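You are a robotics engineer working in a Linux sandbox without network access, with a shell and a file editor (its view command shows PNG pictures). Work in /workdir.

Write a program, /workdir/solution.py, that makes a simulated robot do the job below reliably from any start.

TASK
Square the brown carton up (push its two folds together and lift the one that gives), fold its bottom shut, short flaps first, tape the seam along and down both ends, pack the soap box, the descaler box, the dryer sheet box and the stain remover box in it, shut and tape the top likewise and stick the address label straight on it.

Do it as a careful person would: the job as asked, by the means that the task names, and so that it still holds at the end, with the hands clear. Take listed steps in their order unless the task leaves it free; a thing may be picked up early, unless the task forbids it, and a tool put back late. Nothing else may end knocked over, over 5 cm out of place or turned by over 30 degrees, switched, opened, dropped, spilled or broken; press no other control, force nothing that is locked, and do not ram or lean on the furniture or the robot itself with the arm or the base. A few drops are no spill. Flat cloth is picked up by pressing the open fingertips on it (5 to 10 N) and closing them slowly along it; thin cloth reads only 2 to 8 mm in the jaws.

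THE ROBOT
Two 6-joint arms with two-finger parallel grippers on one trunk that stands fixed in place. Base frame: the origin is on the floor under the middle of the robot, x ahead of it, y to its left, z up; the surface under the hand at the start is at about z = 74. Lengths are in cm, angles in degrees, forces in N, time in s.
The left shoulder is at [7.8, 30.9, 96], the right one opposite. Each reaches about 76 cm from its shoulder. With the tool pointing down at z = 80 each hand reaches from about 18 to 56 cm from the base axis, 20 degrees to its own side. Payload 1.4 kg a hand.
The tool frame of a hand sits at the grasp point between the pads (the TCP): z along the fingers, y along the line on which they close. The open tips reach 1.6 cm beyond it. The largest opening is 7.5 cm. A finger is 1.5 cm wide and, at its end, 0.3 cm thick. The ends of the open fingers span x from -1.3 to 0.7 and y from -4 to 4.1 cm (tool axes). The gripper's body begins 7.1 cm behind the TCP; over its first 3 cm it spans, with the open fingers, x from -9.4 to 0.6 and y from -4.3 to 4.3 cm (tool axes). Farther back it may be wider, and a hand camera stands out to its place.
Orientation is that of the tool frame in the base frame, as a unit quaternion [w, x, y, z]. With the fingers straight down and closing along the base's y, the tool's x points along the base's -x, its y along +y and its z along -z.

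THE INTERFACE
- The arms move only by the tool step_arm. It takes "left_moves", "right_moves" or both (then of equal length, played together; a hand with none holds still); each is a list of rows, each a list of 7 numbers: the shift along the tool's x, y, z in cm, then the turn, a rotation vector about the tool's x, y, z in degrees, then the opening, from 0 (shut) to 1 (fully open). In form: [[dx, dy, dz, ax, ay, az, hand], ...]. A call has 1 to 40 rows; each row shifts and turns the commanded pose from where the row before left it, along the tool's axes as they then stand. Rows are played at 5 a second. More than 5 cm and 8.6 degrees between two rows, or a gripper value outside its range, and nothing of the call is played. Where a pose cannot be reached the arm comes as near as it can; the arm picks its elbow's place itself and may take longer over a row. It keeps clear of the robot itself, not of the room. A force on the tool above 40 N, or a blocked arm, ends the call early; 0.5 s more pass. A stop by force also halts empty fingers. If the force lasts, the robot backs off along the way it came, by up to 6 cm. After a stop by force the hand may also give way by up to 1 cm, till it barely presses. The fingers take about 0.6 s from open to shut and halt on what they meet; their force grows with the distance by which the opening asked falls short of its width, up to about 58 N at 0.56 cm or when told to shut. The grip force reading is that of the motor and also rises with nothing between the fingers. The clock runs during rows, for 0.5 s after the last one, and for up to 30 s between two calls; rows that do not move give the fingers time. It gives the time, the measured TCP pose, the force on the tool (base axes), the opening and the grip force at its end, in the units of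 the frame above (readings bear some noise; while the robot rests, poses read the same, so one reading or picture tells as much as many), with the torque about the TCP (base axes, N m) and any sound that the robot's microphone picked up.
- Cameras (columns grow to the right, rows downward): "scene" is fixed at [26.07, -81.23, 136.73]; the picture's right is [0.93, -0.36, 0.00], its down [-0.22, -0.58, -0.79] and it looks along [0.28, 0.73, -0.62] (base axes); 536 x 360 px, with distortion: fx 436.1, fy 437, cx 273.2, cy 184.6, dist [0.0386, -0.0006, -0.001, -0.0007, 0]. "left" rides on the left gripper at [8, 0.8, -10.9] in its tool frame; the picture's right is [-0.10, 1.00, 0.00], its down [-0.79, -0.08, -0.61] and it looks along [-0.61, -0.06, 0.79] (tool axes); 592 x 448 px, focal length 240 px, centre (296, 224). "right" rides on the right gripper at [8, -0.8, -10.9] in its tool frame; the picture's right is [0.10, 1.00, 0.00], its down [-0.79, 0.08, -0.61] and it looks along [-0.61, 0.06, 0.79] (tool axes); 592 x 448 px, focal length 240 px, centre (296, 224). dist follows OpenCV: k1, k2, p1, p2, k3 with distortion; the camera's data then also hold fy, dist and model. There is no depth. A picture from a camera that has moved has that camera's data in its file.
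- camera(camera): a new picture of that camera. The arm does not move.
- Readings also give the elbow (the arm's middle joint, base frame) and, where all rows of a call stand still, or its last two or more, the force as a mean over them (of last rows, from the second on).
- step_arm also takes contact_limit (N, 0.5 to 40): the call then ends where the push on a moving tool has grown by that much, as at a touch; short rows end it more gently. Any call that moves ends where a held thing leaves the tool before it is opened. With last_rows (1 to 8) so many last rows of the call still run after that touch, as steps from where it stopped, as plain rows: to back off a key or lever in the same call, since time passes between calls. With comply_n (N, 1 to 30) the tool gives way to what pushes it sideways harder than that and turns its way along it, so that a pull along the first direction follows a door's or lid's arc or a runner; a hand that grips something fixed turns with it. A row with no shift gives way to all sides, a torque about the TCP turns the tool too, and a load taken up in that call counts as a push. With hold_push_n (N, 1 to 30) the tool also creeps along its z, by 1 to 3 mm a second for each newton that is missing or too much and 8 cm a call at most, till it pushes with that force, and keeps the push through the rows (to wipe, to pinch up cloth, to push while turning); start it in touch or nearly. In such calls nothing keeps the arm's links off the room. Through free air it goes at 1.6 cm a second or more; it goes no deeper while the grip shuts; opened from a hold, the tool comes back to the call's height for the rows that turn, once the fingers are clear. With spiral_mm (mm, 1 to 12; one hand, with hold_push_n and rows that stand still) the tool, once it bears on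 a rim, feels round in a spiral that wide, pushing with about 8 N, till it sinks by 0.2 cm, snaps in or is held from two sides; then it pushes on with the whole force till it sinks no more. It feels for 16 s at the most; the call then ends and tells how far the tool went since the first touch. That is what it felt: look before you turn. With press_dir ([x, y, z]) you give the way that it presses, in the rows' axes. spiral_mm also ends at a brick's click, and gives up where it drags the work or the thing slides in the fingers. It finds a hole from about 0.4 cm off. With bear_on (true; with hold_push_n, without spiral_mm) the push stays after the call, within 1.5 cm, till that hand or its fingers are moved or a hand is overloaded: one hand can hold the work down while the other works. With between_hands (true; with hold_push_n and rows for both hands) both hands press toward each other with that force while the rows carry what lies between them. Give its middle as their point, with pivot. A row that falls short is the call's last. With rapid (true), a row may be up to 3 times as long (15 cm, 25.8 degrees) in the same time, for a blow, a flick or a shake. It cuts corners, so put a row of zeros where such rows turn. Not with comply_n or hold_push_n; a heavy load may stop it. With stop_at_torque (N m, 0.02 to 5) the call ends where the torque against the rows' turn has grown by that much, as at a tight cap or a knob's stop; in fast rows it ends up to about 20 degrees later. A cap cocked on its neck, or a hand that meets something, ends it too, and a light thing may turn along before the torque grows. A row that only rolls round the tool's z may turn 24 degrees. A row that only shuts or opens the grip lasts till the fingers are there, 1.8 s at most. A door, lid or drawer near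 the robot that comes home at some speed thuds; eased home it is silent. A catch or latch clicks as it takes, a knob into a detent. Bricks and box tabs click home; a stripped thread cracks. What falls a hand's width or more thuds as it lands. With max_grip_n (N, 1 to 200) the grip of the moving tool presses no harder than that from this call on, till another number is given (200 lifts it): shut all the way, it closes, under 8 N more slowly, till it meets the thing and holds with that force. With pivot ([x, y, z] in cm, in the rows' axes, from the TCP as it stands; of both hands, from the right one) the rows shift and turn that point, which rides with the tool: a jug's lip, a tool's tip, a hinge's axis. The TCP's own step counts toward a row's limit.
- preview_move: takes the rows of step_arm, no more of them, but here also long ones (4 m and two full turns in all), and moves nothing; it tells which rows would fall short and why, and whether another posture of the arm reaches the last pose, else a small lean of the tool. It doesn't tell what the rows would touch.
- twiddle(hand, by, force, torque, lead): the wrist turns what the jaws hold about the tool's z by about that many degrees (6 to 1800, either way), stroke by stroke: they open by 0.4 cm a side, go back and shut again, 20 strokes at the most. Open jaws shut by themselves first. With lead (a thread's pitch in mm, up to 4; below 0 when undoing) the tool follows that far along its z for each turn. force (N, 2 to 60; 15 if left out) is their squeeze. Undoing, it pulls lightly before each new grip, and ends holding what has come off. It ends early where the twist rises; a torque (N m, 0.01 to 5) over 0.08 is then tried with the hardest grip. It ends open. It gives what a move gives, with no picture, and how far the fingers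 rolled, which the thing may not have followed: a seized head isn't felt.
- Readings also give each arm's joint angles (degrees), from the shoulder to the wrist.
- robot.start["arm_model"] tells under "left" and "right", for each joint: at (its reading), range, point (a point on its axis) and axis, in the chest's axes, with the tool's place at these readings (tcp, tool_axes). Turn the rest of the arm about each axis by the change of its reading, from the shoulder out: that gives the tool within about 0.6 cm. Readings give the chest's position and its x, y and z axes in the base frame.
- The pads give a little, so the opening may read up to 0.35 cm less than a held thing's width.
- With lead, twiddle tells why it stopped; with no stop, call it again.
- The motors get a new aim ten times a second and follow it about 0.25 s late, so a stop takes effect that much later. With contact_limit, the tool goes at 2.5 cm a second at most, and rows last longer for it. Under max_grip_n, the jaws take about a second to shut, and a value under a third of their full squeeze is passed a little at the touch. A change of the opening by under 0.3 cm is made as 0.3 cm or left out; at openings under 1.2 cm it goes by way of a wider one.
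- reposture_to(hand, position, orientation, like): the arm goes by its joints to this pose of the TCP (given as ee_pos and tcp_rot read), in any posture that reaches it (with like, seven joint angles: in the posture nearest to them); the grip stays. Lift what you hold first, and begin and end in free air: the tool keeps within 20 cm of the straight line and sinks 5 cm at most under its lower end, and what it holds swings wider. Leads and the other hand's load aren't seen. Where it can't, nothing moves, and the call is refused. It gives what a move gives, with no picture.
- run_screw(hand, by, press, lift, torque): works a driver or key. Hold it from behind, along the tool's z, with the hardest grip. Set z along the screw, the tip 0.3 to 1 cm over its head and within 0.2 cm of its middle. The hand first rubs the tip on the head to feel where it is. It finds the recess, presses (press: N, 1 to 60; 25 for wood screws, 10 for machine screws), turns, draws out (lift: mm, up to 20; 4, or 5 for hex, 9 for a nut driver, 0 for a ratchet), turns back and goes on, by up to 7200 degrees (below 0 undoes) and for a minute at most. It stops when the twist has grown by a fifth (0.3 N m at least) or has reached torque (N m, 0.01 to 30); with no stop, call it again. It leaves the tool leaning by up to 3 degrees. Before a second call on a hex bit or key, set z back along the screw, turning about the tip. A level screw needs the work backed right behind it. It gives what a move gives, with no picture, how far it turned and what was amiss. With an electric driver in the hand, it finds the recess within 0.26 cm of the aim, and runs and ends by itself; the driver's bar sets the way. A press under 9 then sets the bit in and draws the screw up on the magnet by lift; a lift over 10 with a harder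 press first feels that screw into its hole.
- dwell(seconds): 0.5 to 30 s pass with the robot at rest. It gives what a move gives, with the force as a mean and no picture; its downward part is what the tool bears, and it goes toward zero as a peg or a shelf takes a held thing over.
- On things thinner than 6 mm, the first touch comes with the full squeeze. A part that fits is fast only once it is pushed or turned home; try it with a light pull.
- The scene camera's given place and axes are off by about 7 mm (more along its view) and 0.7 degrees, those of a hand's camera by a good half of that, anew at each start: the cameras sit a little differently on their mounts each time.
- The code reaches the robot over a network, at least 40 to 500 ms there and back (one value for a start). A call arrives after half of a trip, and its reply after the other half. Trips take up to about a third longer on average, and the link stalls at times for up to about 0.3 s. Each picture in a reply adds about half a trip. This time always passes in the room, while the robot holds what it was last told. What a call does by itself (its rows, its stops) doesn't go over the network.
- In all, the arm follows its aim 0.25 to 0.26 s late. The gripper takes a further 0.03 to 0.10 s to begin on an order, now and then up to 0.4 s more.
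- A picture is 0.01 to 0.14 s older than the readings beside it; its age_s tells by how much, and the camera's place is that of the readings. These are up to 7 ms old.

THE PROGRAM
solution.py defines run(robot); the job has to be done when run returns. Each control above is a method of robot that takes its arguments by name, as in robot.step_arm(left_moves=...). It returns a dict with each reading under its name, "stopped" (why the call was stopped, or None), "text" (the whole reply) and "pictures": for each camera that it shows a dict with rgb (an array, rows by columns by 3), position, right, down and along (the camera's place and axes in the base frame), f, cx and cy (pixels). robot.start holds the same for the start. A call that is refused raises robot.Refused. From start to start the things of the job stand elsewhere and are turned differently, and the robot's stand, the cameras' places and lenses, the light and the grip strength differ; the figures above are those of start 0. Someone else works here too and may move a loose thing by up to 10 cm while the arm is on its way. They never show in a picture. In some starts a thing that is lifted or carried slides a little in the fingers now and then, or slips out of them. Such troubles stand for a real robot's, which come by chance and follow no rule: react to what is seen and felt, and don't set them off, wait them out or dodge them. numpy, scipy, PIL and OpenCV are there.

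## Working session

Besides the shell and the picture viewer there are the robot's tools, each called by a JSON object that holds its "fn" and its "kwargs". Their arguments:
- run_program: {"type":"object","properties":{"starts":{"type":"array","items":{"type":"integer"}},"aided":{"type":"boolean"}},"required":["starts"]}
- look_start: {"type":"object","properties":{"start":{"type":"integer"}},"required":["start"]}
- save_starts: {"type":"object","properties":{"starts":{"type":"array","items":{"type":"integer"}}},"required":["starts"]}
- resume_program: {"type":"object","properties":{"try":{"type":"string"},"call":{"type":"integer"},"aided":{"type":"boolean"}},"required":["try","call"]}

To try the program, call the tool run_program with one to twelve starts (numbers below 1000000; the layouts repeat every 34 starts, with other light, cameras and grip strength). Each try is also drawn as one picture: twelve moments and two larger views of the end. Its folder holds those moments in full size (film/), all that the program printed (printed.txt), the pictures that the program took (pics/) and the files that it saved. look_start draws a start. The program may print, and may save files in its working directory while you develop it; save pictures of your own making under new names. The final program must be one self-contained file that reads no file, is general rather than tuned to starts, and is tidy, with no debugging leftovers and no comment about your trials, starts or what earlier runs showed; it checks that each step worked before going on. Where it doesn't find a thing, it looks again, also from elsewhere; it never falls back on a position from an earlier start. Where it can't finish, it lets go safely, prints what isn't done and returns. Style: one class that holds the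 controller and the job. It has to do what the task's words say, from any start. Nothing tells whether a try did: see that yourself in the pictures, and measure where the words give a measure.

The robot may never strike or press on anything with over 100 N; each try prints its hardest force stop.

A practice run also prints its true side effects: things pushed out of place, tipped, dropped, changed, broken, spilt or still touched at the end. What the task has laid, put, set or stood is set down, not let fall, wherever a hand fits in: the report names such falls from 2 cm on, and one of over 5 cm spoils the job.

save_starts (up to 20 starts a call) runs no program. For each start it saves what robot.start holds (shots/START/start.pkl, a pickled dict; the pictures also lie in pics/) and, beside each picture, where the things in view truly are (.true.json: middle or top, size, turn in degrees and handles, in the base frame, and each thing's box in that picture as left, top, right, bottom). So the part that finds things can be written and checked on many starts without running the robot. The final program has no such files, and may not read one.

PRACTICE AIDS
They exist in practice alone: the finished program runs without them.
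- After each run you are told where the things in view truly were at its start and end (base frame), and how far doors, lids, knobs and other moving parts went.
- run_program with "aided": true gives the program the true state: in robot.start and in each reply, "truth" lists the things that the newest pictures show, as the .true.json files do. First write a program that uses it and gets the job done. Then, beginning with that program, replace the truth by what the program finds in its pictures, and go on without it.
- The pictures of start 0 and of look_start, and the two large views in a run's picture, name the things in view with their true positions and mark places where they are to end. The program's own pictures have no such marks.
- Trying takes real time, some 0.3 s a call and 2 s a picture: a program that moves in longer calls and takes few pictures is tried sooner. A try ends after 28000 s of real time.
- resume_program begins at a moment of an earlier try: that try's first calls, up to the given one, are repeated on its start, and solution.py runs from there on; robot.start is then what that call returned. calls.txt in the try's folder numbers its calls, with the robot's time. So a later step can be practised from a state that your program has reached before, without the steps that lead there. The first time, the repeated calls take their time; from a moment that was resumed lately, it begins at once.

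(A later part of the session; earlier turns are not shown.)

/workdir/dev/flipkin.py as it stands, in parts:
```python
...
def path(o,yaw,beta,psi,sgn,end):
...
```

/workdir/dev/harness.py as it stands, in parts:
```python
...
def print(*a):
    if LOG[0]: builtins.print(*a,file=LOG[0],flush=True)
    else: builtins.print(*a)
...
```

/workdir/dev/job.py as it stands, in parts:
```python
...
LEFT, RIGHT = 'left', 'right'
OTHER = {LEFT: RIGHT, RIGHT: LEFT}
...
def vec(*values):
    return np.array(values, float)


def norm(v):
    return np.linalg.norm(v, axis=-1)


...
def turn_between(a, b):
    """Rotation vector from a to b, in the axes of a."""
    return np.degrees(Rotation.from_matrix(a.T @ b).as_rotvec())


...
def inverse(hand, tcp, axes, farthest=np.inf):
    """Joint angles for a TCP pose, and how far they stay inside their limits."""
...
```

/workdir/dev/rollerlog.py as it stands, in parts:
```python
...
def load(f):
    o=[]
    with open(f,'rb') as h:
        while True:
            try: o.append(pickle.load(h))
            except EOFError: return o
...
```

```bash
cd /workdir && grep -h "blocked" runs/082_start1[589]/log.txt | cut -c1-420; sed -n 1,60p dev/harness.py; cat tmp/rl.py
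```

```text
#323 travel:620/go_and_look:678/see_tape:875/tape:1561 R[ 56.9 -41.1  78.3] e33.3 F4 g7.51 C[35.7 -1.4 86.6] y118 uz-0 w-90 sk3  {'stopped': 'stopped in row 1 (right hand): the arm was blocked (hand on something outside); the commanded pose is now the measured one', 'stopped in row 1 (right hand)': 'the arm was blocked (hand on
#190 roll:1529/tape_seam:1587/tape:1554 R[ 41.2 -14.6 109.5] e7.6 F0 g2.18 C[ 44.9 -19.8  86.6] y144 uz0 w-90 sk2  {'stopped': 'stopped in row 2 (right hand): the arm was blocked; the commanded pose is now the measured one', 'stopped in row 2 (right hand)': 'the arm was blocked; the commanded pose is now the measu
#275 roll:1529/tape_seam:1582/tape:1554 R[ 48.2 -21.8 111. ] e8.4 F1 g2.18 C[ 43.4 -20.3  86.6] y129 uz0 w-90 sk2  {'stopped': 'stopped in row 2 (right hand): the arm was blocked; the commanded pose is now the measured one', 'heard': 'rip', 'stopped in row 2 (right hand)': 'the arm was blocked; the commanded pose 
#279 roll:1529/tape_seam:1582/tape:1554 R[ 47.5 -21.4 110.9] e8.3 F2 g2.18 C[ 43.4 -20.3  86.6] y129 uz0 w-90 sk2  {'stopped': 'stopped in row 18 (right hand): the arm was blocked; the commanded pose is now the measured one', 'heard': 'rip', 'stopped in row 18 (right hand)': 'the arm was blocked; the commanded pos
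#292 roll:1529/tape_seam:1587/tape:1554 R[ 42.3 -15.2 109.9] e8.6 F1 g2.18 C[ 43.3 -20.4  86.6] y129 uz0 w-90 sk2  {'stopped': 'stopped in row 4 (right hand): the arm was blocked; the commanded pose is now the measured one', 'heard': 'rip', 'stopped in row 4 (right hand)': 'the arm was blocked; the commanded pose 
#612 roll:1529/tape_seam:1587/tape:1554 R[ 42.1 -15.2 102.7] e9.1 F0 g2.19 C[ 43.4 -19.7  79.2] y131 uz0 w90 sk-1  {'stopped': 'stopped in row 5 (right hand): the arm was blocked; the commanded pose is now the measured one', 'heard': 'rip', 'stopped in row 5 (right hand)': 'the arm was blocked; the commanded pose 
#679 roll:1529/tape_seam:1582/tape:1554 R[ 50.2 -21.7 103.4] e9.8 F1 g2.19 C[ 44.6 -20.2  79.2] y136 uz0 w90 sk-1  {'stopped': 'stopped in row 6 (right hand): the arm was blocked; the commanded pose is now the measured one', 'stopped in row 6 (right hand)': 'the arm was blocked; the commanded pose is now the measu
#683 roll:1529/tape_seam:1582/tape:1554 R[ 48.7 -21.3 103.4] e9.4 F0 g2.19 C[ 44.6 -20.2  79.2] y136 uz0 w90 sk-1  {'stopped': 'stopped in row 22 (right hand): the arm was blocked; the commanded pose is now the measured one', 'heard': 'rip', 'stopped in row 22 (right hand)': 'the arm was blocked; the commanded pos
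#688 roll:1529/tape_seam:1582/tape:1554 R[ 48.1 -19.1 103.2] e10.0 F1 g2.19 C[ 44.6 -20.2  79.2] y136 uz0 w90 sk-1  {'stopped': 'stopped in row 4 (right hand): the arm was blocked; the commanded pose is now the measured one', 'heard': 'rip', 'stopped in row 4 (right hand)': 'the arm was blocked; the commanded pose 
#692 roll:1529/tape_seam:1582/tape:1554 R[ 47.  -18.5 103.3] e9.6 F1 g2.19 C[ 44.6 -20.2  79.2] y136 uz0 w90 sk-1  {'stopped': 'stopped in row 21 (right hand): the arm was blocked; the commanded pose is now the measured one', 'heard': 'rip', 'stopped in row 21 (right hand)': 'the arm was blocked; the commanded pos
#704 roll:1529/tape_seam:1587/tape:1554 R[ 43.1 -15.5 102.2] e10.3 F1 g2.19 C[ 44.6 -20.2  79.2] y136 uz0 w90 sk-1  {'stopped': 'stopped in row 5 (right hand): the arm was blocked; the commanded pose is now the measured one', 'heard': 'rip', 'stopped in row 5 (right hand)': 'the arm was blocked; the commanded pose 
#708 roll:1529/tape_seam:1587/tape:1554 R[ 42.  -15.1 102.1] e9.9 F2 g2.19 C[ 44.6 -20.2  79.2] y136 uz0 w90 sk-1  {'stopped': 'stopped in row 21 (right hand): the arm was blocked; the commanded pose is now the measured one', 'stopped in row 21 (right hand)': 'the arm was blocked; the commanded pose is now the mea
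#712 roll:1529/tape_seam:1587/tape:1554 R[ 41.9 -14.1 102. ] e9.9 F1 g2.19 C[ 44.6 -20.2  79.2] y136 uz0 w90 sk-1  {'stopped': 'stopped in row 20 (right hand): the arm was blocked; the commanded pose is now the measured one', 'stopped in row 20 (right hand)': 'the arm was blocked; the commanded pose is now the mea
"""Development harness: logging, checkpoints, truth in place of vision, mock robot."""
import sys,os,pickle,glob,time,traceback,inspect
sys.path.insert(0,'/workdir/dev')
import job
from job import *
from scipy.optimize import least_squares
np.set_printoptions(precision=1,suppress=True,linewidth=220)
SKIP=('robot','reading','T','random')
import builtins
LOG=[None]
def print(*a):
    if LOG[0]: builtins.print(*a,file=LOG[0],flush=True)
    else: builtins.print(*a)
def carton_truth(T,lastn=None):
    M={'':(0,-7.6,0),'back wall':(0,7.6,0),'left wall':(10.65,0,0),'right wall':(-10.65,0,0)}
    for e,k in(('bottom',-1),('top',1)):
        M.update({f'front {e} flap':(0,-7.5,5.05*k),f'back {e} flap':(0,7.5,5.05*k),f'left {e} flap':(10.6,0,4.7*k),f'right {e} flap':(-10.6,0,4.7*k)})
    ns=[t['n'] for n,t in T.items() if n.startswith('brown carton') and 'inside' not in n]
    ok=[k for k in ns if ns.count(k)>=4]
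    if not ok: return None
    nn=max(ok); a,b=[],[]
    for k,m in M.items():
        t=T.get(('brown carton '+k).strip())
        if t and t['n']>=nn: a.append(m); b.append(t['pivot'] if 'flap' in k else t['centre'])
    a,b=np.array(a),np.array(b); sh0=0
    for k,f in(('left wall',1),('right wall',1),('back wall',-1)):
        t=T.get('brown carton '+k)
        if t and t['n']>=nn: sh0=np.radians(t['now']-90)*f
    def model(sh): q=a.copy(); q[:,0]+=a[:,1]*np.sin(sh); q[:,1]*=np.cos(sh); return q
    q=model(sh0); R0=Rotation.align_vectors(b-b.mean(0),q-q.mean(0))[0]
    res=lambda x:np.r_[(x[3:6]+Rotation.from_rotvec(x[:3]).apply(model(x[6]))-b).ravel(),(x[6]-sh0)*(30 if sh0 else .05)]
    x=least_squares(res,np.r_[R0.as_rotvec(),b.mean(0),sh0]).x; R=Rotation.from_rotvec(x[:3]).as_matrix()
    fl={''.join(w[0] if w!='bottom' else 'B' for w in n.split()[2:-1]):t['now'] for n,t in sorted(T.items()) if t['n']>=nn and n.endswith('flap')}
    return x[3:6],R,-np.degrees(x[6]),fl,nn
def flat_truth(T):
    """centre and heading of u (to the left) of the flat carton"""
    M={'':(0,7.5),'back wall':(0,-7.5),'left wall':(0,10.5),'right wall':(0,-10.5)}
    for e,k in(('bottom',-1),('top',1)):
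        M.update({f'front {e} flap':(8.9*k,7.5),f'back {e} flap':(8.9*k,-7.5),f'left {e} flap':(8.5*k,10.5),f'right {e} flap':(8.5*k,-10.5)})
    a,b=[],[]
    for k,m in M.items():
        t=T.get(('brown carton '+k).strip())
        if t: a.append(complex(*m)); b.append(complex(*t['centre'][:2]))
    a,b=np.array(a),np.array(b); r=((b-b.mean())*np.conj(a-a.mean())).sum(); r/=abs(r); c=b.mean()-r*a.mean()
    return vec(c.real,c.imag,TABLE+0.5),np.degrees(np.angle(r))+90
def thing_truth(T,name):
    if name=='carton': c,y=flat_truth(T); return vec(*c[:2],y)
    t=T.get({'gun':'red tape gun','label':'address label'}.get(name,name))
    if t is None: return np.full(3,np.nan)
    return vec(*(t['handles'][0]+rot(Z,t['yaw'])@ROLL if name=='gun' else t['centre'])[:2],t['yaw']+90*(name=='label'))
def belief(p,name):
    if name=='carton': return vec(*p.centre[:2],heading(p.axes[:,0]))
    if name=='gun': return p.gun.copy()
    if name=='label': c,y=p.label; return vec(*c[:2],y)
    c,R,_=p.obstacles[name]; return vec(*c[:2],heading(R[:,0]))
def thing_error(p,T,name):
    e=belief(p,name)-thing_truth(T,name); e[2]=wrap(e[2],180); return e
def survey_report(p,T):
    return ' '.join(f'{n[:4]}{thing_error(p,T,n)}' for n in('carton','gun','label',*BOXES))+f" edge {p.table_edge:.0f} back {p.obstacles['back'][0][0]-20:.0f} left {p.obstacles['left'][0][1]-20:.0f}"
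class Proxy:
import sys; sys.path.insert(0,'/workdir/dev')
from harness import *
from rollerlog import load
d=sys.argv[1]; a,b=int(sys.argv[2]),int(sys.argv[3]); T={}
MID=vec(9.4,1.7)
for n,aim,e,r in load(f'/workdir/runs/{d}/log.pkl'):
    for t in r.get('truth',[]): T[t['name']]=dict(t,n=n)
    if not a<=n<=b or T['red tape gun']['n']<n: continue
    c,R,sk,fl,_=carton_truth(T); G=rot(Z,heading(R[:,0]) if sin(heading(R[:,0]))>0 else heading(-R[:,0])); o=c+Z*(SHORT_HINGE+LID)
    t=T['red tape gun']; h,m=(G.T@(vec(*x)-o) for x in (t['handles'][0],t['centre'])); v=m-h
    lean=heading((-v[2],-v[0]))-heading(MID); A=rot(Y,lean)@np.column_stack([-Z,-X,Y]); ro=m+A@(ROLLER-vec(*MID,0)); ro[1]=m[1]+v[1]*1.4
    F=G.T@vec(*r['right_force'])
    print(n,'roller',ro,'lean %.0f'%lean,'yaw %.0f'%wrap(t['yaw']-heading(G[:,0]),180),'tilt',t['tilt'],'foot %.1f'%(t['foot_top_z'][0]-o[2]),'F',F,r.get('heard') or '')
```

```bash
cd /workdir && sed -n 60,140p dev/harness.py; cat dev/rollerlog.py; grep -n "MOST_LAG\|TAPE_YAW\b.*=\|FOLD_YAW.*=" src/a_base.py src/b_things.py; cat src/b_things.py
```

```text
class Proxy:
    def __init__(s,robot,n=0):
        s.r=robot; s.n=n; s.start=robot.start; s.T={}; s.Refused=robot.Refused; s.note(robot.start); s.mock=type(robot).__name__=='Mock'; s.t0=time.time()
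    def note(s,r):
        for t in r.get('truth',[]): s.T[t['name']]=dict(t,n=s.n)
    def carton(s):
        c=carton_truth(s.T)
        if c is None or c[4]!=s.n: return ''
        p,R,sk,fl,_=c
        return f' C{p} y{heading(R[:,0]):.0f} uz{np.degrees(np.arcsin(R[2,0])):.0f} w{heading((np.cross(R[:,0],Z)@R[:,2],R[2,2])):.0f} sk{sk:.0f} '+' '.join(f'{k}{v:.0f}' for k,v in fl.items() if abs(v)>2.5 and not 88.5<v<91.5)
    def where(s):
        return '/'.join(f'{f.function}:{f.lineno}' for f in inspect.stack(0)[2:] if f.filename.endswith('job.py') and f.function not in('play','move','run','<lambda>','work'))[:60]
    def camera(s,camera):
        r=s.r.camera(camera=camera); s.n+=1; s.note(r)
        if not s.mock:
            with open('shots.pkl','ab') as o: pickle.dump(dict(n=s.n,camera=camera,where=s.where(),T=s.T,state=s.p.state(),reading={k:v for k,v in s.p.reading.items() if k not in('pictures','truth')},pic=r['pictures'][camera]),o)
        return r
    def reposture_to(s,**kw):
        r=s.r.reposture_to(**kw); s.n+=1; s.note(r); print(f"#{s.n} reposture {kw['hand']} moved {norm(vec(*r[kw['hand']+'_ee_pos'])-kw['position']):.1f} dt {r['t']-s.p.reading['t']:.1f}",r['stopped'] or '')
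        return r
    def step_arm(s,**kw):
        p=s.p; warn=''; aim=dict(p.command)
        for h in OTHER:
            P,R,g=aim[h]
            for row in kw.get(h+'_moves',[]): P,R,g=P+R@row[:3],R@spin(row[3:6]),row[6]
            aim[h]=(P,R,g)
        old_aim=p.command; p.command=aim
        try: return s.step2(kw)
        finally: p.command=old_aim
    def step2(s,kw):
        p=s.p; warn=''
        for h in OTHER:
            if h+'_moves' in kw:
                m=inverse(h,*p.command[h][:2])
                if m[1]<3: warn+=f' !!{h} margin {m[1]:.0f} {m[0]}'
                if s.mock:
                    c=p.clearance(h,m[0],p.command[h][2],ignore=list(p.obstacles)+['table'])
                    if c<0:
                        a,ra=p.balls(h,m[0],p.command[h][2]); b,rb=p.balls(OTHER[h],p.joints(OTHER[h]),p.command[OTHER[h]][2])
                        D=norm(a[:,None]-b[None])-ra[:,None]-rb; i,j=np.unravel_index(D.argmin(),D.shape)
                        warn+=f' !!{h} arms {D.min():.1f} ball {i}/{len(a)} {a[i]} vs {j}/{len(b)} trunk {min((box_distance(a,t)-ra).min() for t in TRUNK):.1f}'
        r=s.r.step_arm(**kw); s.n+=1; s.note(r); old=p.reading; p.reading=r
        o=f'#{s.n} {s.where()}'
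        for h in OTHER:
            if h+'_moves' in kw: o+=f' {h[0].upper()}{p.tip(h)} e{norm(p.read_pose(h)[0]-p.command[h][0]):.1f} F{norm(p.force(h)):.0f} g{p.gap(h):.2f}'
        extra={k:v for k,v in r.items() if not k.startswith(('left_','right_','chest')) and k not in('t','text','truth','pictures','arm_model','stops so far') and 'joints allow' not in k and v}
        for l in r['text'].split('\n'):
            if 'leant' in l: warn+=' !!'+l
        if 'label' in o and not s.mock:
            t=s.T['address label']; warn+=f" LAB{'?' if t['n']<s.n else ''}{vec(*t['centre'])} y{t['yaw']:.0f} t{t['tilt']} z{t['foot_top_z']} {t['size']}"
        if not s.mock:
            print(o+s.carton()+warn,str(extra)[:200] if extra else '')
            with open('log.pkl','ab') as f: pickle.dump((s.n,dict(p.command),p.errors.mean,{k:v for k,v in r.items() if k!='pictures'}),f)
        elif warn:
            key=s.where().split(':')[0]
            if key!=getattr(s,'lastkey',''): print(o+warn)
            s.lastkey=key
        return r
PUSH=job.pushing
class Mock:
    mock=True
    class Refused(Exception): pass
    def __init__(s,n):
        from viz import truth
        s.start=pickle.load(open(f'/workdir/shots/{n%34}/start.pkl','rb')); s.start['truth']=list(truth(n).values()); s.rows=0; s.layout=n%34; s.pushes=[]
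        def spy(hand,p,axes,*a,**k):
            P,R=PUSH(hand,p,axes,*a,**k); pt=k.get('point',a[2] if len(a)>2 else TIP); s.pushes=s.pushes[-40:]+[(hand,P-R@pt,R,p-axes@pt,axes)]; return P,R
        job.pushing=spy
    def step_arm(s,**k):
        r={a:b for a,b in s.start.items() if a not in('truth','pictures')}; r['stopped']=None; r['text']=''; r['heard']='rip'
        for h in OTHER:
            p,R,g=s.p.command[h]
            for hh,P1,R1,P0,R0 in s.pushes[::-1]:
                if hh==h and np.abs(R1-R).max()<1e-6 and norm(P1-p)<4: p,R=P0+p-P1,R0; break
            q=Rotation.from_matrix(R).as_quat(); r[h+'_ee_pos']=list(p); r[h+'_tcp_rot']=[q[3],*q[:3]]
            for row in k.get(h+'_moves',[]):
                assert norm(row[:3])<=5 and norm(row[3:6])<=8.6,row
        s.rows+=max(len(k.get(h+'_moves',[])) for h in OTHER)
        return r
    def camera(s,camera): return {'pictures':s.start['pictures']}
class Dev(Packer):
import sys; sys.path.insert(0,'/workdir/dev')
from harness import *
def load(f):
    o=[]
    with open(f,'rb') as h:
        while True:
            try: o.append(pickle.load(h))
            except EOFError: return o
if __name__=='__main__':
    d=sys.argv[1]; a,b=int(sys.argv[2]),int(sys.argv[3])
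    held=GUN_GRIP[1].T; roller=held@(ROLLER-GUN_GRIP[0])+TIP; T={}
    for n,aim,r in load(f'/workdir/runs/{d}/log.pkl'):
        for t in r.get('truth',[]): T[t['name']]=dict(t,n=n)
        if not a<=n<=b: continue
        c,R,sk,fl,_=carton_truth(T); G=rot(Z,heading(R[:,0]) if sin(heading(R[:,0]))>0 else heading(-R[:,0])); o=c+Z*(SHORT_HINGE+LID)
        def pose(h):
            w,x,y,z=r[h+'_tcp_rot']; return vec(*r[h+'_ee_pos']),Rotation.from_quat([x,y,z,w]).as_matrix()
        p,A=pose(RIGHT); pl,Al=pose(LEFT); g=G.T@A@held
        t=T.get('red tape gun'); s=''
        if t and t['n']==n: s=f" true mid {G.T@(vec(*t['centre'])-o)} model {G.T@(p+A@(roller+held@(GUN_MIDDLE-ROLLER))-o)}"
        print(n,'roller',G.T@(p+A@roller-o),'aim',G.T@(aim[RIGHT][0]+aim[RIGHT][1]@roller-o),'lean %.0f'%heading((-g[2,0],-g[0,0])),'axle',g[:,2]*57,'F',G.T@vec(*r['right_force']),'L',G.T@(pl+Al@TIP-o),s)
src/a_base.py:71:MOST_LAG = (32, 15)  # turn and shift behind its aim at which an arm is not yet taken for blocked
src/a_base.py:147:    excess = max(1, np.abs(lag).max() / max_lag, norm(rates[:3] @ lag) / MOST_LAG[0], norm(rates[3:] @ lag) / MOST_LAG[1])
src/b_things.py:8:FOLD_YAW, TAPE_YAW = 90, 128

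# The carton: u along its long side, v along its short side, w along the tube.
HALF_LONG, HALF_SHORT, HALF_HIGH, FLAP, CARD = 10.65, 7.6, 5.05, 7.4, 0.35
CREASES = (10.5, 7.5)  # u and v of the upright creases, on the walls' inner faces
SHORT_HINGE, LID = 4.7, 0.6  # short flaps' hinges above the middle; shut flaps' top above those hinges
FLAT_SKEW = 88
OPEN, TENT, SHUT = (0, 0, 0, 0), (86, 86, 36, 44), (90, 90, 90, 90)  # flap angles: left, right, far, near
FOLD_YAW, TAPE_YAW = 90, 128
HOLD = 6.5  # u at which the left hand holds the long flaps shut

BOXES = {'soap box': vec(8.2, 5.0, 3.2), 'descaler box': vec(8.0, 4.8, 4.2),
         'dryer sheet box': vec(8.5, 5.2, 3.6), 'stain remover box': vec(7.5, 4.0, 3.6)}

# The tape gun, from a point on its handle: x towards the head, z up while it lies.
ROLLER, ROLL, GUN_MASS_CENTRE = vec(23.5, -3.3, 0), vec(13.2, 2.55, 0), vec(12, 1, 0)
GUN_WEIGHT, GUN_HEIGHT = 4.5, 2.9
HANDLE, HUB = (vec(1.25, 0, 0), vec(7.2, 1.1, 1.4)), (2.45, 3.75)
GUN_PARTS = {'handle': HANDLE, 'roll': (ROLL, vec(5.2, 5.2, 2.9)), 'roller': (vec(21, -1.5, 0), vec(4, 3.2, 2.9))}
GUN_BALLS = vec((-5, 0, 0, 2), (-1, 0, 0, 2), (6, 0, 0, 2), (*ROLL, 5.8), (19, -1, 0, 3), (*ROLLER, 2.7))
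# Grips on its handle: the first is the one for taping, the others serve to slide it about.
GUN_GRIPS = [(vec(5.5, 0, -2), down(0, 20, 180)), (vec(3.5, 0, -2), down(0, 35)), (vec(1.5, 0, -2), down(0, 8)),
             (vec(-1, 0, -1.6), down(0, 55)), (vec(3, 0, -2), down(180, 45))]
GUN_STEP = vec(3.5, 3.5, 20)

LABEL = vec(11.4, 7.6, 0.1)
LABEL_HEIGHT, LABEL_SIDE = 7.5, 2.9
FEEDER = (vec(2.6, 0, -3.75), vec(5.9, 6, 3.75))  # from the label's middle, x away from its free end


def working_gun(yaw, lean):
    """Axes of the gun standing on its roller, its handle leaning towards the heading yaw."""
    return rot(Z, yaw) @ rot(Y, lean) @ np.column_stack([-Z, -X, Y])



PARKED = {LEFT: (vec(25, 48, 98), down(35, 10)), RIGHT: (vec(22, -55, 99), down(-55, 15))}
BOX_GRIP, FLOOR = 25, 0.8
QUARTERS = [(1, -1), (1, 1), (-1, -1), (-1, 1)]  # of the carton's floor, by the signs of u and v
GRID = vec(*[[(x, y, TABLE) for y in range(-72, 51)] for x in range(12, 91)])
FOOT = vec(*[(x, y, 0) for x in (-1, -0.5, 0, 0.5, 1) for y in (-1, 0, 1)])
```

```bash
cd /workdir && cat > tmp/blk.py <<'E'
import sys; sys.path.insert(0,'/workdir/dev')
from harness import *
from rollerlog import load
import glob
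ok=[];bad=[]
for f in sorted(glob.glob('/workdir/runs/08[0-9]_start*/log.pkl')):
    prev=None
    for n,aim,e,r in load(f):
        for h in OTHER:
            w,x,y,z=r[h+'_tcp_rot']; P,R=vec(*r[h+'_ee_pos']),Rotation.from_quat([x,y,z,w]).as_matrix()
            q=inverse(h,P,R)[0]; qa=inverse(h,*aim[h][:2])[0]
            row=(norm(P-aim[h][0]),norm(turn_between(R,aim[h][1])),qa-q,f.split('/')[-2],n,h)
            if r['stopped']:
                if 'blocked' in r['stopped'] and h in r['stopped']: bad.append(row)
            else: ok.append(row)
ok.sort(key=lambda r:-r[1])
print('largest turn lags, not stopped')
for r in ok[:14]: print('%.1f %.1f'%r[:2],*r[2:])
ok.sort(key=lambda r:-r[0])
print('largest shift lags, not stopped')
for r in ok[:6]: print('%.1f %.1f'%r[:2],*r[2:])
print('blocked')
for r in bad: print('%.1f %.1f'%r[:2],*r[2:])
E
python tmp/blk.py; python tmp/rl.py 082_start18 175 200
```

```text
largest turn lags, not stopped
12.7 30.5 [  6.    2.7   2.9  16.8 -19.7   5.3] 082_start20 56 right
12.9 30.5 [  5.8   2.    3.4  17.3 -19.3   5.1] 082_start20 55 right
12.8 30.3 [  6.4   2.4   2.8  17.7 -17.6   5.6] 081_start11 45 right
12.7 30.1 [  5.9   1.7   3.9  16.9 -17.6   5.6] 081_start11 44 right
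12.7 29.8 [  6.4   2.2   2.9  15.8 -19.4   5.6] 082_start15 77 right
12.4 29.8 [  6.2   1.7   3.6  15.3 -20.6   5.7] 081_start10 60 right
12.7 29.5 [  6.3   1.8   3.1  15.6 -19.2   5.8] 082_start15 76 right
12.0 29.1 [  6.2   1.8   3.3  14.7 -20.5   5.8] 081_start10 61 right
13.3 28.8 [  6.9   2.2   1.7  16.8 -17.    5.6] 081_start9 65 right
13.0 28.5 [  6.9   1.7   2.5  14.  -20.9   5.8] 082_start17 44 right
12.9 28.5 [  6.6   1.6   2.3  14.6 -20.6   5.7] 082_start17 43 right
13.5 28.4 [ -1.7  -1.9  -4.6 -22.6   5.9  -4.1] 082_start15 77 left
13.5 28.4 [ -1.7  -1.9  -4.5 -22.6   5.9  -4.1] 082_start15 76 left
13.1 28.2 [  6.7   2.3   2.   16.  -16.8   5. ] 081_start9 64 right
largest shift lags, not stopped
13.5 28.4 [ -1.7  -1.9  -4.6 -22.6   5.9  -4.1] 082_start15 77 left
13.5 28.4 [ -1.7  -1.9  -4.5 -22.6   5.9  -4.1] 082_start15 76 left
13.3 28.8 [  6.9   2.2   1.7  16.8 -17.    5.6] 081_start9 65 right
13.3 26.8 [ -5.6  -1.   -3.  -20.9  11.3  -5.1] 081_start11 45 left
13.2 26.8 [ -5.5  -1.   -2.9 -21.   11.3  -5.1] 081_start11 44 left
13.1 28.2 [  6.7   2.3   2.   16.  -16.8   5. ] 081_start9 64 right
blocked
33.3 52.4 [-17.4 -80.8  72.4   1.9 -55.3 -25.4] 082_start15 323 right
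7.6 18.6 [ 1.2  1.2  2.2 11.5 -1.   7. ] 082_start18 190 right
8.4 19.3 [ 0.2  2.1  2.9 11.7 -2.5  4.9] 082_start18 275 right
8.3 19.0 [ 0.6  2.3  3.  10.9 -2.6  5.5] 082_start18 279 right
8.6 18.1 [ 0.5  2.   2.9 11.6 -1.4  6.8] 082_start18 292 right
9.1 18.9 [ 0.3  2.   3.  12.4 -1.3  5.5] 082_start19 612 right
9.8 23.3 [ 0.1  2.4  3.4 14.  -0.4  5.5] 082_start19 679 right
9.4 22.0 [ 0.5  2.8  3.1 12.7 -1.3  5.4] 082_start19 683 right
10.0 23.2 [ 0.7  2.7  3.2 13.6 -2.6  6.4] 082_start19 688 right
9.6 22.2 [ 0.5  2.8  2.9 13.1 -3.4  5.8] 082_start19 692 right
10.3 22.7 [ 0.4  2.3  3.2 14.4 -1.6  6.9] 082_start19 704 right
9.9 21.8 [ 0.6  2.6  3.  13.  -3.3  8. ] 082_start19 708 right
9.9 21.6 [ 0.4  3.   3.  12.5 -4.3  8.1] 082_start19 712 right
175 roller [-8.8  1.7  1.2] lean 24 yaw -2 tilt 90 foot -0.5 F [0.1 1.1 7.2] 
176 roller [-9.4  1.3  1.2] lean 25 yaw -2 tilt 90 foot -0.5 F [1.3 1.4 6.5] rip
177 roller [-8.7  1.1  1.1] lean 27 yaw -2 tilt 90 foot -0.5 F [-2.   0.2  6.1] 
178 roller [-7.9  1.   1.2] lean 27 yaw -2 tilt 90 foot -0.5 F [-2.6  0.2  7.2] rip
179 roller [-7.4  1.   1.1] lean 27 yaw -2 tilt 90 foot -0.5 F [-1.3  0.3  6.7] 
180 roller [-4.5  1.   1.1] lean 27 yaw -2 tilt 90 foot -0.5 F [-1.2  0.3  6.6] rip
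181 roller [-4.3  1.   1.2] lean 27 yaw -2 tilt 90 foot -0.5 F [-0.4 -0.3  1.3] 
182 roller [-4.1  1.2  1.2] lean 26 yaw -1 tilt 90 foot -0.5 F [ 0.  -1.1  3. ] 
183 roller [-4.1  1.3  1.2] lean 26 yaw -2 tilt 90 foot -0.5 F [-0.3 -0.4  1.5] 
184 roller [-3.9  1.   1.2] lean 26 yaw -1 tilt 90 foot -0.5 F [-0.8 -0.2  3.1] 
185 roller [-3.9  1.3  1.2] lean 26 yaw -1 tilt 90 foot -0.5 F [0.3 0.1 6.9] 
186 roller [-4.   1.3  1.2] lean 26 yaw -1 tilt 90 foot -0.5 F [0.9 0.1 6. ] 
187 roller [-4.1  1.2  1.2] lean 25 yaw -1 tilt 90 foot -0.4 F [1.7 0.5 7.4] 
188 roller [-1.8  1.6  1.2] lean 37 yaw -1 tilt 90 foot -0.5 F [-0.9 -0.3  6.4] 
189 roller [-1.3  1.6  1.1] lean 37 yaw -2 tilt 90 foot -0.6 F [-1.1  0.2  6.5] 
190 roller [-1.4  1.7  1.2] lean 38 yaw -2 tilt 89 foot -0.6 F [-0.1  0.   0.2] 
193 roller [-1.4  1.7  1.2] lean 38 yaw -2 tilt 89 foot -0.6 F [-0.8  0.1 -0.5] 
194 roller [4.1 1.9 1.1] lean 45 yaw -3 tilt 89 foot -0.6 F [-1.9 -1.   7.9] 
195 roller [4.  1.6 1.3] lean 45 yaw -3 tilt 89 foot -0.6 F [1.7 0.2 7. ] 
196 roller [3.6 1.3 1.3] lean 45 yaw -2 tilt 90 foot -0.6 F [1.6 0.8 7.3] snap, rip
197 roller [7.1 1.2 1.1] lean 49 yaw -2 tilt 90 foot -0.6 F [-1.5 -0.2  6. ] rip
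198 roller [9.8 1.4 1.2] lean 49 yaw -2 tilt 90 foot -0.6 F [-1.7 -0.2  4.2] rip
199 roller [10.5  1.3  1.1] lean 49 yaw -1 tilt 90 foot -0.6 F [-0.2 -0.5 -1.9] 
200 roller [13.4  1.1  0.9] lean 50 yaw -1 tilt 90 foot -0.9 F [-0.5 -1.1 -4. ] 
```

```bash
cd /workdir && cat > tmp/blk2.py <<'E'
import sys; sys.path.insert(0,'/workdir/dev')
from harness import *
from rollerlog import load
import glob
rows=[]
for f in sorted(glob.glob('/workdir/runs/08[0-9]_start*/log.pkl')):
    prev=None
    for n,aim,e,r in load(f):
        h=RIGHT
        if not 2.0<r['right_finger_gap']<2.4: prev=None; continue
        w,x,y,z=r[h+'_tcp_rot']; P,R=vec(*r[h+'_ee_pos']),Rotation.from_quat([x,y,z,w]).as_matrix()
        q=inverse(h,P,R)[0]; qa=inverse(h,*aim[h][:2])[0]
        mv=(norm(P-prev[0]),norm(aim[h][0]-prev[1])) if prev else (0,0)
        rows.append((norm(P-aim[h][0]),norm(turn_between(R,aim[h][1])),norm(r['right_force']),norm(r['right_moment']),*mv,qa-q,f.split('/')[-2],n,'BLOCK' if r['stopped'] and 'blocked' in r['stopped'] else ''))
        prev=(P,aim[h][0])
rows.sort(key=lambda r:-r[0])
for r in rows[:60]: print('%.1f %.1f F%.1f M%.2f moved %.1f aim %.1f'%r[:6],*r[6:])
E
python tmp/blk2.py
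```

```text
10.3 22.7 F1.0 M0.11 moved 6.0 aim 7.0 [ 0.4  2.3  3.2 14.4 -1.6  6.9] 082_start19 704 BLOCK
10.0 23.2 F0.7 M0.11 moved 1.5 aim 2.0 [ 0.7  2.7  3.2 13.6 -2.6  6.4] 082_start19 688 BLOCK
9.9 21.6 F1.3 M0.12 moved 1.0 aim 10.0 [ 0.4  3.   3.  12.5 -4.3  8.1] 082_start19 712 BLOCK
9.9 21.8 F1.5 M0.13 moved 1.2 aim 10.6 [ 0.6  2.6  3.  13.  -3.3  8. ] 082_start19 708 BLOCK
9.8 23.3 F1.0 M0.08 moved 1.1 aim 2.7 [ 0.1  2.4  3.4 14.  -0.4  5.5] 082_start19 679 BLOCK
9.6 22.2 F1.1 M0.05 moved 1.3 aim 10.3 [ 0.5  2.8  2.9 13.1 -3.4  5.8] 082_start19 692 BLOCK
9.4 22.0 F0.2 M0.08 moved 1.6 aim 10.3 [ 0.5  2.8  3.1 12.7 -1.3  5.4] 082_start19 683 BLOCK
9.3 19.9 F11.7 M0.31 moved 0.9 aim 0.8 [-0.5  3.4  3.5 11.6  1.2  2.2] 082_start19 703 
9.1 18.9 F0.5 M0.11 moved 5.5 aim 6.5 [ 0.3  2.   3.  12.4 -1.3  5.5] 082_start19 612 BLOCK
8.9 20.3 F10.4 M0.67 moved 0.8 aim 9.5 [ 0.7  3.2  3.1 11.2 -1.2  4.7] 082_start19 687 
8.9 19.0 F10.7 M0.39 moved 0.6 aim 7.7 [-0.5  3.3  3.2 11.2  1.3  2. ] 082_start19 702 
8.6 18.1 F1.3 M0.05 moved 5.8 aim 6.6 [ 0.5  2.   2.9 11.6 -1.4  6.8] 082_start18 292 BLOCK
8.5 21.0 F12.9 M1.67 moved 0.0 aim 0.7 [ 4.  -2.4  1.9 11.  -9.6  9.8] 082_start15 254 
8.5 21.0 F12.6 M1.68 moved 0.0 aim 0.0 [ 3.9 -2.4  1.9 11.  -9.6  9.8] 082_start15 255 
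8.4 19.3 F1.0 M0.08 moved 0.7 aim 0.9 [ 0.2  2.1  2.9 11.7 -2.5  4.9] 082_start18 275 BLOCK
8.3 19.0 F1.6 M0.10 moved 0.9 aim 8.8 [ 0.6  2.3  3.  10.9 -2.6  5.5] 082_start18 279 BLOCK
8.2 18.0 F11.0 M0.54 moved 1.1 aim 1.1 [-0.2  3.2  2.9 10.3  0.5  2.4] 082_start19 678 
8.1 17.1 F8.4 M1.00 moved 0.9 aim 1.0 [ 0.5  2.4  2.4 10.5 -2.7  6.8] 082_start19 617 
8.1 16.6 F9.1 M0.22 moved 0.9 aim 1.0 [-0.6  2.5  3.1 10.4  1.9  1. ] 082_start19 611 
8.1 21.0 F13.5 M1.69 moved 1.0 aim 1.1 [  3.6  -0.8   1.   10.5 -10.    9.7] 082_start15 253 
8.0 16.3 F9.8 M1.39 moved 6.6 aim 12.6 [ 0.6  2.4  2.8  9.4 -5.1  9. ] 082_start19 716 
8.0 16.7 F8.2 M0.17 moved 1.3 aim 1.5 [-0.4  2.6  2.8 10.5  1.8  1.5] 082_start19 610 
8.0 17.9 F8.0 M0.66 moved 1.2 aim 2.5 [ 0.4  2.1  2.9 10.9 -1.1  3.8] 082_start18 274 
7.9 16.8 F9.0 M0.25 moved 0.4 aim 0.5 [-0.3  2.7  3.1 10.2  1.3  1.8] 082_start18 291 
7.9 20.0 F12.7 M1.64 moved 0.4 aim 0.5 [  3.2  -0.6   1.4   7.8 -12.2   9.8] 082_start19 600 
7.9 16.7 F8.8 M0.33 moved 0.9 aim 6.2 [-0.3  2.4  2.8 10.4  0.6  2.5] 082_start19 609 
7.9 16.4 F10.0 M0.99 moved 1.3 aim 8.6 [ 0.4  2.1  2.9 10.  -2.7  6.7] 082_start18 296 
7.9 16.6 F8.0 M1.01 moved 1.4 aim 9.0 [ 0.4  2.   2.6 10.2 -2.   6.4] 082_start19 616 
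7.9 16.8 F7.4 M0.29 moved 0.6 aim 6.3 [-0.3  2.4  3.2 10.2  1.   2.2] 082_start18 290 
7.9 20.5 F12.0 M1.59 moved 2.4 aim 2.8 [  3.6  -0.7   0.9   9.7 -10.1   9.4] 082_start15 252 
7.9 17.4 F7.1 M0.73 moved 3.1 aim 9.6 [ 0.6  2.3  2.9  9.8 -2.6  5.3] 082_start18 283 
7.8 19.9 F11.8 M1.57 moved 0.7 aim 0.7 [  3.   -0.5   1.4   7.7 -12.3   9.6] 082_start19 599 
7.8 17.1 F10.2 M0.39 moved 1.7 aim 13.3 [-0.1  3.   2.9  9.5  0.4  2.5] 082_start19 677 
7.8 19.3 F11.7 M1.53 moved 1.0 aim 2.1 [  3.4  -0.5   1.    7.5 -12.    9.2] 082_start19 598 
7.6 18.6 F0.2 M0.15 moved 0.2 aim 0.4 [ 1.2  1.2  2.2 11.5 -1.   7. ] 082_start18 190 BLOCK
7.6 15.9 F8.1 M1.01 moved 0.5 aim 0.7 [ 0.5  2.4  2.5  9.4 -3.3  7.1] 082_start18 297 
7.4 17.6 F6.6 M0.83 moved 0.6 aim 0.7 [ 1.   1.2  2.4 10.7 -0.5  6.2] 082_start18 189 
7.4 17.5 F6.5 M0.79 moved 6.2 aim 7.7 [ 1.   1.2  2.6 10.6 -0.   5.7] 082_start18 188 
7.0 17.6 F9.8 M1.24 moved 1.4 aim 2.9 [  2.8   0.8   1.1   6.1 -10.3   8.2] 082_start19 595 
7.0 15.1 F6.3 M0.82 moved 6.6 aim 6.9 [ 0.3  1.2  2.3  9.7 -2.4  5.7] 082_start19 209 
7.0 26.5 F11.9 M2.36 moved 5.2 aim 5.2 [  4.4  -0.2  -1.2  -4.1 -11.8  16.6] 082_start15 304 
7.0 15.0 F8.2 M0.49 moved 0.7 aim 0.7 [-0.2  2.9  2.4  8.6 -0.3  2. ] 082_start18 273 
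7.0 14.9 F7.5 M0.89 moved 0.3 aim 0.5 [-0.1  2.1  2.5  8.3 -2.7  6.4] 082_start18 196 
6.9 14.6 F9.7 M0.52 moved 1.2 aim 12.1 [-0.   2.6  2.9  8.  -0.1  2. ] 082_start18 272 
6.9 17.8 F11.0 M1.33 moved 0.4 aim 0.5 [ 3.1 -0.8  0.7  8.5 -9.1  7.6] 082_start15 251 
6.8 17.4 F9.8 M1.17 moved 0.1 aim 0.5 [ 3.  -0.7  1.   7.7 -9.3  7.3] 082_start15 250 
6.8 14.5 F9.2 M0.39 moved 1.3 aim 12.2 [0.2 2.6 2.7 7.8 0.4 2.3] 082_start19 592 
6.8 17.4 F9.1 M1.20 moved 0.4 aim 0.4 [  2.6   0.7   0.8   6.3 -10.5   8.1] 082_start19 596 
6.8 14.0 F6.0 M0.83 moved 7.1 aim 6.9 [ 0.2  1.2  2.7  8.9 -2.   4.7] 082_start16 210 
6.8 20.3 F10.5 M1.36 moved 1.4 aim 1.7 [  2.1  -1.4   1.2   8.2 -10.3   9.4] 082_start19 671 
6.7 15.8 F5.3 M0.60 moved 0.6 aim 0.7 [ 0.4  1.5  2.3  9.2 -2.5  4.5] 082_start19 200 
6.7 15.6 F6.0 M0.65 moved 2.7 aim 2.6 [ 0.2  1.7  2.1  9.7 -1.8  4.5] 082_start20 228 
6.7 27.2 F11.8 M2.34 moved 1.1 aim 1.0 [  4.2  -0.2  -1.3  -5.3 -10.9  17.1] 082_start15 305 
6.7 14.7 F5.8 M0.54 moved 1.6 aim 2.6 [ 0.4  1.5  2.4  9.  -0.9  3.6] 082_start20 544 
6.7 14.6 F8.2 M1.03 moved 7.4 aim 12.1 [ 0.7  1.6  2.4  8.6 -2.   7.3] 082_start18 194 
6.7 15.9 F6.6 M0.65 moved 0.4 aim 0.4 [ 0.3  1.8  2.1  9.6 -1.4  4.5] 082_start20 227 
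6.7 14.1 F5.5 M0.55 moved 0.7 aim 0.7 [-0.4  0.8  2.9  8.9 -2.   3.1] 082_start16 544 
6.7 17.3 F9.1 M1.20 moved 0.2 aim 0.3 [  2.5   0.7   0.7   6.3 -10.6   7.9] 082_start19 597 
6.7 21.2 F7.5 M1.34 moved 1.5 aim 9.4 [ 2.1 -0.9  1.8  7.7 -9.8 10.2] 082_start19 670 
6.7 15.6 F7.2 M0.65 moved 0.9 aim 1.1 [ 0.5  1.4  2.5  9.1 -2.1  4.3] 082_start19 199 
```

```bash
cd /workdir && grep -n "wall, side, top" src_079/e_job.py; python tmp/rl.py 082_start19 484 527; dev/out.sh 082_start19 484 533 | grep -v "roll:1529" | grep -v give
```

```text
613:        wall, side, top = HALF_LONG + 1.45, 6.5 + harder, 10 + 2 * harder
484 roller [-41.9  23.4 -10.2] lean 80 yaw -58 tilt 1 foot -5.8 F [ 1.3 -0.  -5.4] 
485 roller [-17.1   1.5  -4.6] lean 5 yaw -5 tilt 90 foot -5.9 F [-2.6 -2.3 -4.4] 
488 roller [-13.1   0.9  -4.6] lean 4 yaw -0 tilt 90 foot -6.0 F [-3.1 -1.4 -4. ] 
489 roller [-12.2   0.9  -4.6] lean 4 yaw 4 tilt 90 foot -5.9 F [-6.1  0.1 -3.6] rip
490 roller [-12.2   1.1  -3.3] lean 7 yaw -3 tilt 90 foot -4.7 F [-5.7  0.6 -5.4] rip
491 roller [-12.2   1.1  -1.7] lean 15 yaw -1 tilt 90 foot -3.2 F [-7.1 -0.3 -5.4] rip
492 roller [-12.3   1.   -0.7] lean 18 yaw -1 tilt 90 foot -2.2 F [-1.4 -0.6 -4.4] 
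493 roller [-12.6   0.6   2.6] lean 26 yaw 1 tilt 90 foot 0.9 F [-0.1 -0.4 -4.8] 
494 roller [-12.1   1.    2. ] lean 26 yaw -0 tilt 90 foot 0.3 F [-2.1 -1.3 -3.1] 
495 roller [-10.3   0.9   2.4] lean 27 yaw 1 tilt 90 foot 0.8 F [-0.6 -0.7 -3.5] 
496 roller [-9.4  1.8  1.2] lean 25 yaw -2 tilt 89 foot -0.5 F [1.1 2.  8. ] 
497 roller [-10.6   0.5   1.2] lean 27 yaw -0 tilt 90 foot -0.5 F [0.9 1.2 6. ] rip
498 roller [-9.2  1.   1.2] lean 28 yaw -1 tilt 90 foot -0.5 F [-1.  -0.2  6.4] 
499 roller [-8.7  1.   1.2] lean 29 yaw -1 tilt 90 foot -0.5 F [-2.2 -0.4  6.3] rip
500 roller [-8.3  0.9  1.2] lean 29 yaw -2 tilt 90 foot -0.5 F [-1.5 -0.3  5.3] 
501 roller [-5.5  0.7  1.2] lean 29 yaw -1 tilt 90 foot -0.5 F [-1.5  0.1  5.2] rip
502 roller [-5.   0.6  1.2] lean 28 yaw -1 tilt 90 foot -0.5 F [0.  0.4 1.3] 
503 roller [-5.   0.6  1.2] lean 28 yaw -1 tilt 90 foot -0.5 F [-0.1 -0.4  2. ] 
504 roller [-5.   0.6  1.2] lean 28 yaw -1 tilt 90 foot -0.5 F [-0.5  0.4  1.2] 
505 roller [-4.8  0.7  1.2] lean 28 yaw -1 tilt 90 foot -0.5 F [-0.8 -0.8  2.1] 
506 roller [-4.7  0.7  1.2] lean 27 yaw -0 tilt 90 foot -0.5 F [ 0.7 -0.7  7.4] 
507 roller [-1.3  1.   1.2] lean 38 yaw -1 tilt 90 foot -0.6 F [-1.6 -0.7  6.8] rip
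508 roller [2.2 1.4 1.2] lean 46 yaw -2 tilt 90 foot -0.6 F [-1.4 -0.8  7.1] rip
509 roller [5.5 1.4 1.3] lean 52 yaw -2 tilt 89 foot -0.6 F [-0.8 -0.5  6.7] 
510 roller [5.7 1.5 1.2] lean 52 yaw -3 tilt 89 foot -0.6 F [-0.8  0.9  6. ] 
511 roller [8.2 1.4 1.2] lean 53 yaw -3 tilt 88 foot -0.6 F [-1.4  0.9  5.9] 
512 roller [10.1  0.2  1.3] lean 51 yaw -1 tilt 89 foot -0.6 F [-0.7 -0.9 -2.1] snap, rip
513 roller [10.4 -0.1  1.2] lean 50 yaw 1 tilt 90 foot -0.6 F [ 0.7 -0.6 -2.2] 
514 roller [9.7 0.5 1.2] lean 49 yaw 1 tilt 90 foot -0.6 F [ 0.7 -0.9 -1.7] 
515 roller [11.8  1.   1.1] lean 51 yaw -0 tilt 90 foot -0.7 F [-0.3  0.5 -4.1] 
516 roller [12.2  0.7 -1. ] lean 53 yaw 1 tilt 91 foot -2.8 F [-0.5  0.2 -3.6] 
517 roller [12.1  1.1 -0.8] lean 54 yaw -2 tilt 91 foot -2.6 F [ 6.7 -1.  -3.4] rip
518 roller [12.1  1.  -2.2] lean 53 yaw -2 tilt 91 foot -3.9 F [ 5.9 -0.6 -2.6] rip
519 roller [12.2  0.9 -3.7] lean 53 yaw -2 tilt 91 foot -5.5 F [ 7.6 -0.1 -2.8] 
520 roller [12.   1.  -4.9] lean 53 yaw -2 tilt 92 foot -6.7 F [ 7.6 -0.8 -3.2] rip
521 roller [12.2  0.7 -5.1] lean 53 yaw -2 tilt 91 foot -6.8 F [ 2.1  1.  -4.7] 
522 roller [13.5  0.9 -4.8] lean 51 yaw -3 tilt 91 foot -6.6 F [ 0.2 -0.5 -3.7] 
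523 roller [21.7  0.6 -4. ] lean 43 yaw -2 tilt 91 foot -5.9 F [-0.4 -0.7 -4.5] snap
524 roller [19.1  0.7  2. ] lean 41 yaw -2 tilt 91 foot 0.1 F [ 0.3  0.6 -4.7] 
525 roller [10.5  0.8  5.3] lean 36 yaw -1 tilt 91 foot 3.5 F [ 1.3  0.1 -3.6] 
526 roller [10.2  0.8  5.4] lean 36 yaw -1 tilt 91 foot 3.5 F [ 0.4  0.3 -4.8] 
527 roller [10.2  0.8  5.4] lean 36 yaw -1 tilt 91 foot 3.5 F [-0.4 -0.3 -4.2] 
#484 take_gun:1510 R[51.1 -46.6 79.5] e2.7 F6 g2.19 C[42.8 -19.7 79.2] y129 sk-1 ft88 
#485 T/take_gun R[56.5 -34. 98.3] e3.5 F6 g2.19 C[42.8 -19.7 79.2] y129 sk-1 ft88 
   saw carton: moved [-0.   0.5  0. ] err [ 0.8 -0.3  0.2] yaw 0.2 skew 0.4 flaps [98.5 95.6] q0.88
#503 tape_seam:1584 L[34.2 -5.5 87.3] e0.4 F3 g0.00 C[42.8 -19.7 79.2] y129 sk-1 
#504 T/tape_seam L[43.5 -10.9 88. ] e0.3 F5 g0.00 C[42.8 -19.7 79.2] y129 sk-1 
#505 tape_seam:1586 L[43.6 -10.7 84.9] e7.0 F14 g0.00 C[42.8 -19.7 79.2] y129 sk-1 
#526 tape_seam:1593 L[43.3 -10.8 85.8] e0.9 F1 g0.00 C[43.4 -19.7 79.2] y132 sk-1 
#527 tape_seam:1594 L[43.7 -4.5 89.6] e0.5 F6 g0.00 C[43.4 -19.7 79.2] y132 sk-1 
       tape [whole False
#528 T/put_gun_down R[51.3 -46.6 80.2] e2.0 F6 g2.19 C[43.4 -19.7 79.2] y132 sk-1 
#529 lay_gun_down:1470 R[51.2 -46.1 74.7] e0.3 F3 g2.19 C[43.4 -19.7 79.2] y132 sk-1 
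#530 release_gun:1466 R[51.4 -46.3 74.7] e0.3 F1 g7.50 C[43.4 -19.7 79.2] y132 sk-1 
#531 release_gun:1467 R[52.2 -44.2 80.8] e0.6 F4 g7.50 C[43.4 -19.7 79.2] y132 sk-1 
   saw carton: moved [ 0.7 -0.2  0. ] err [ 1.  -0.4  0.2] yaw -0.2 skew -0.2 flaps [89.2 87.3] q0.83
       tape [0.8 1. ] bare [0.2 0. ]
       gun way 0:[ 51.2 -54.4 251.7]
```

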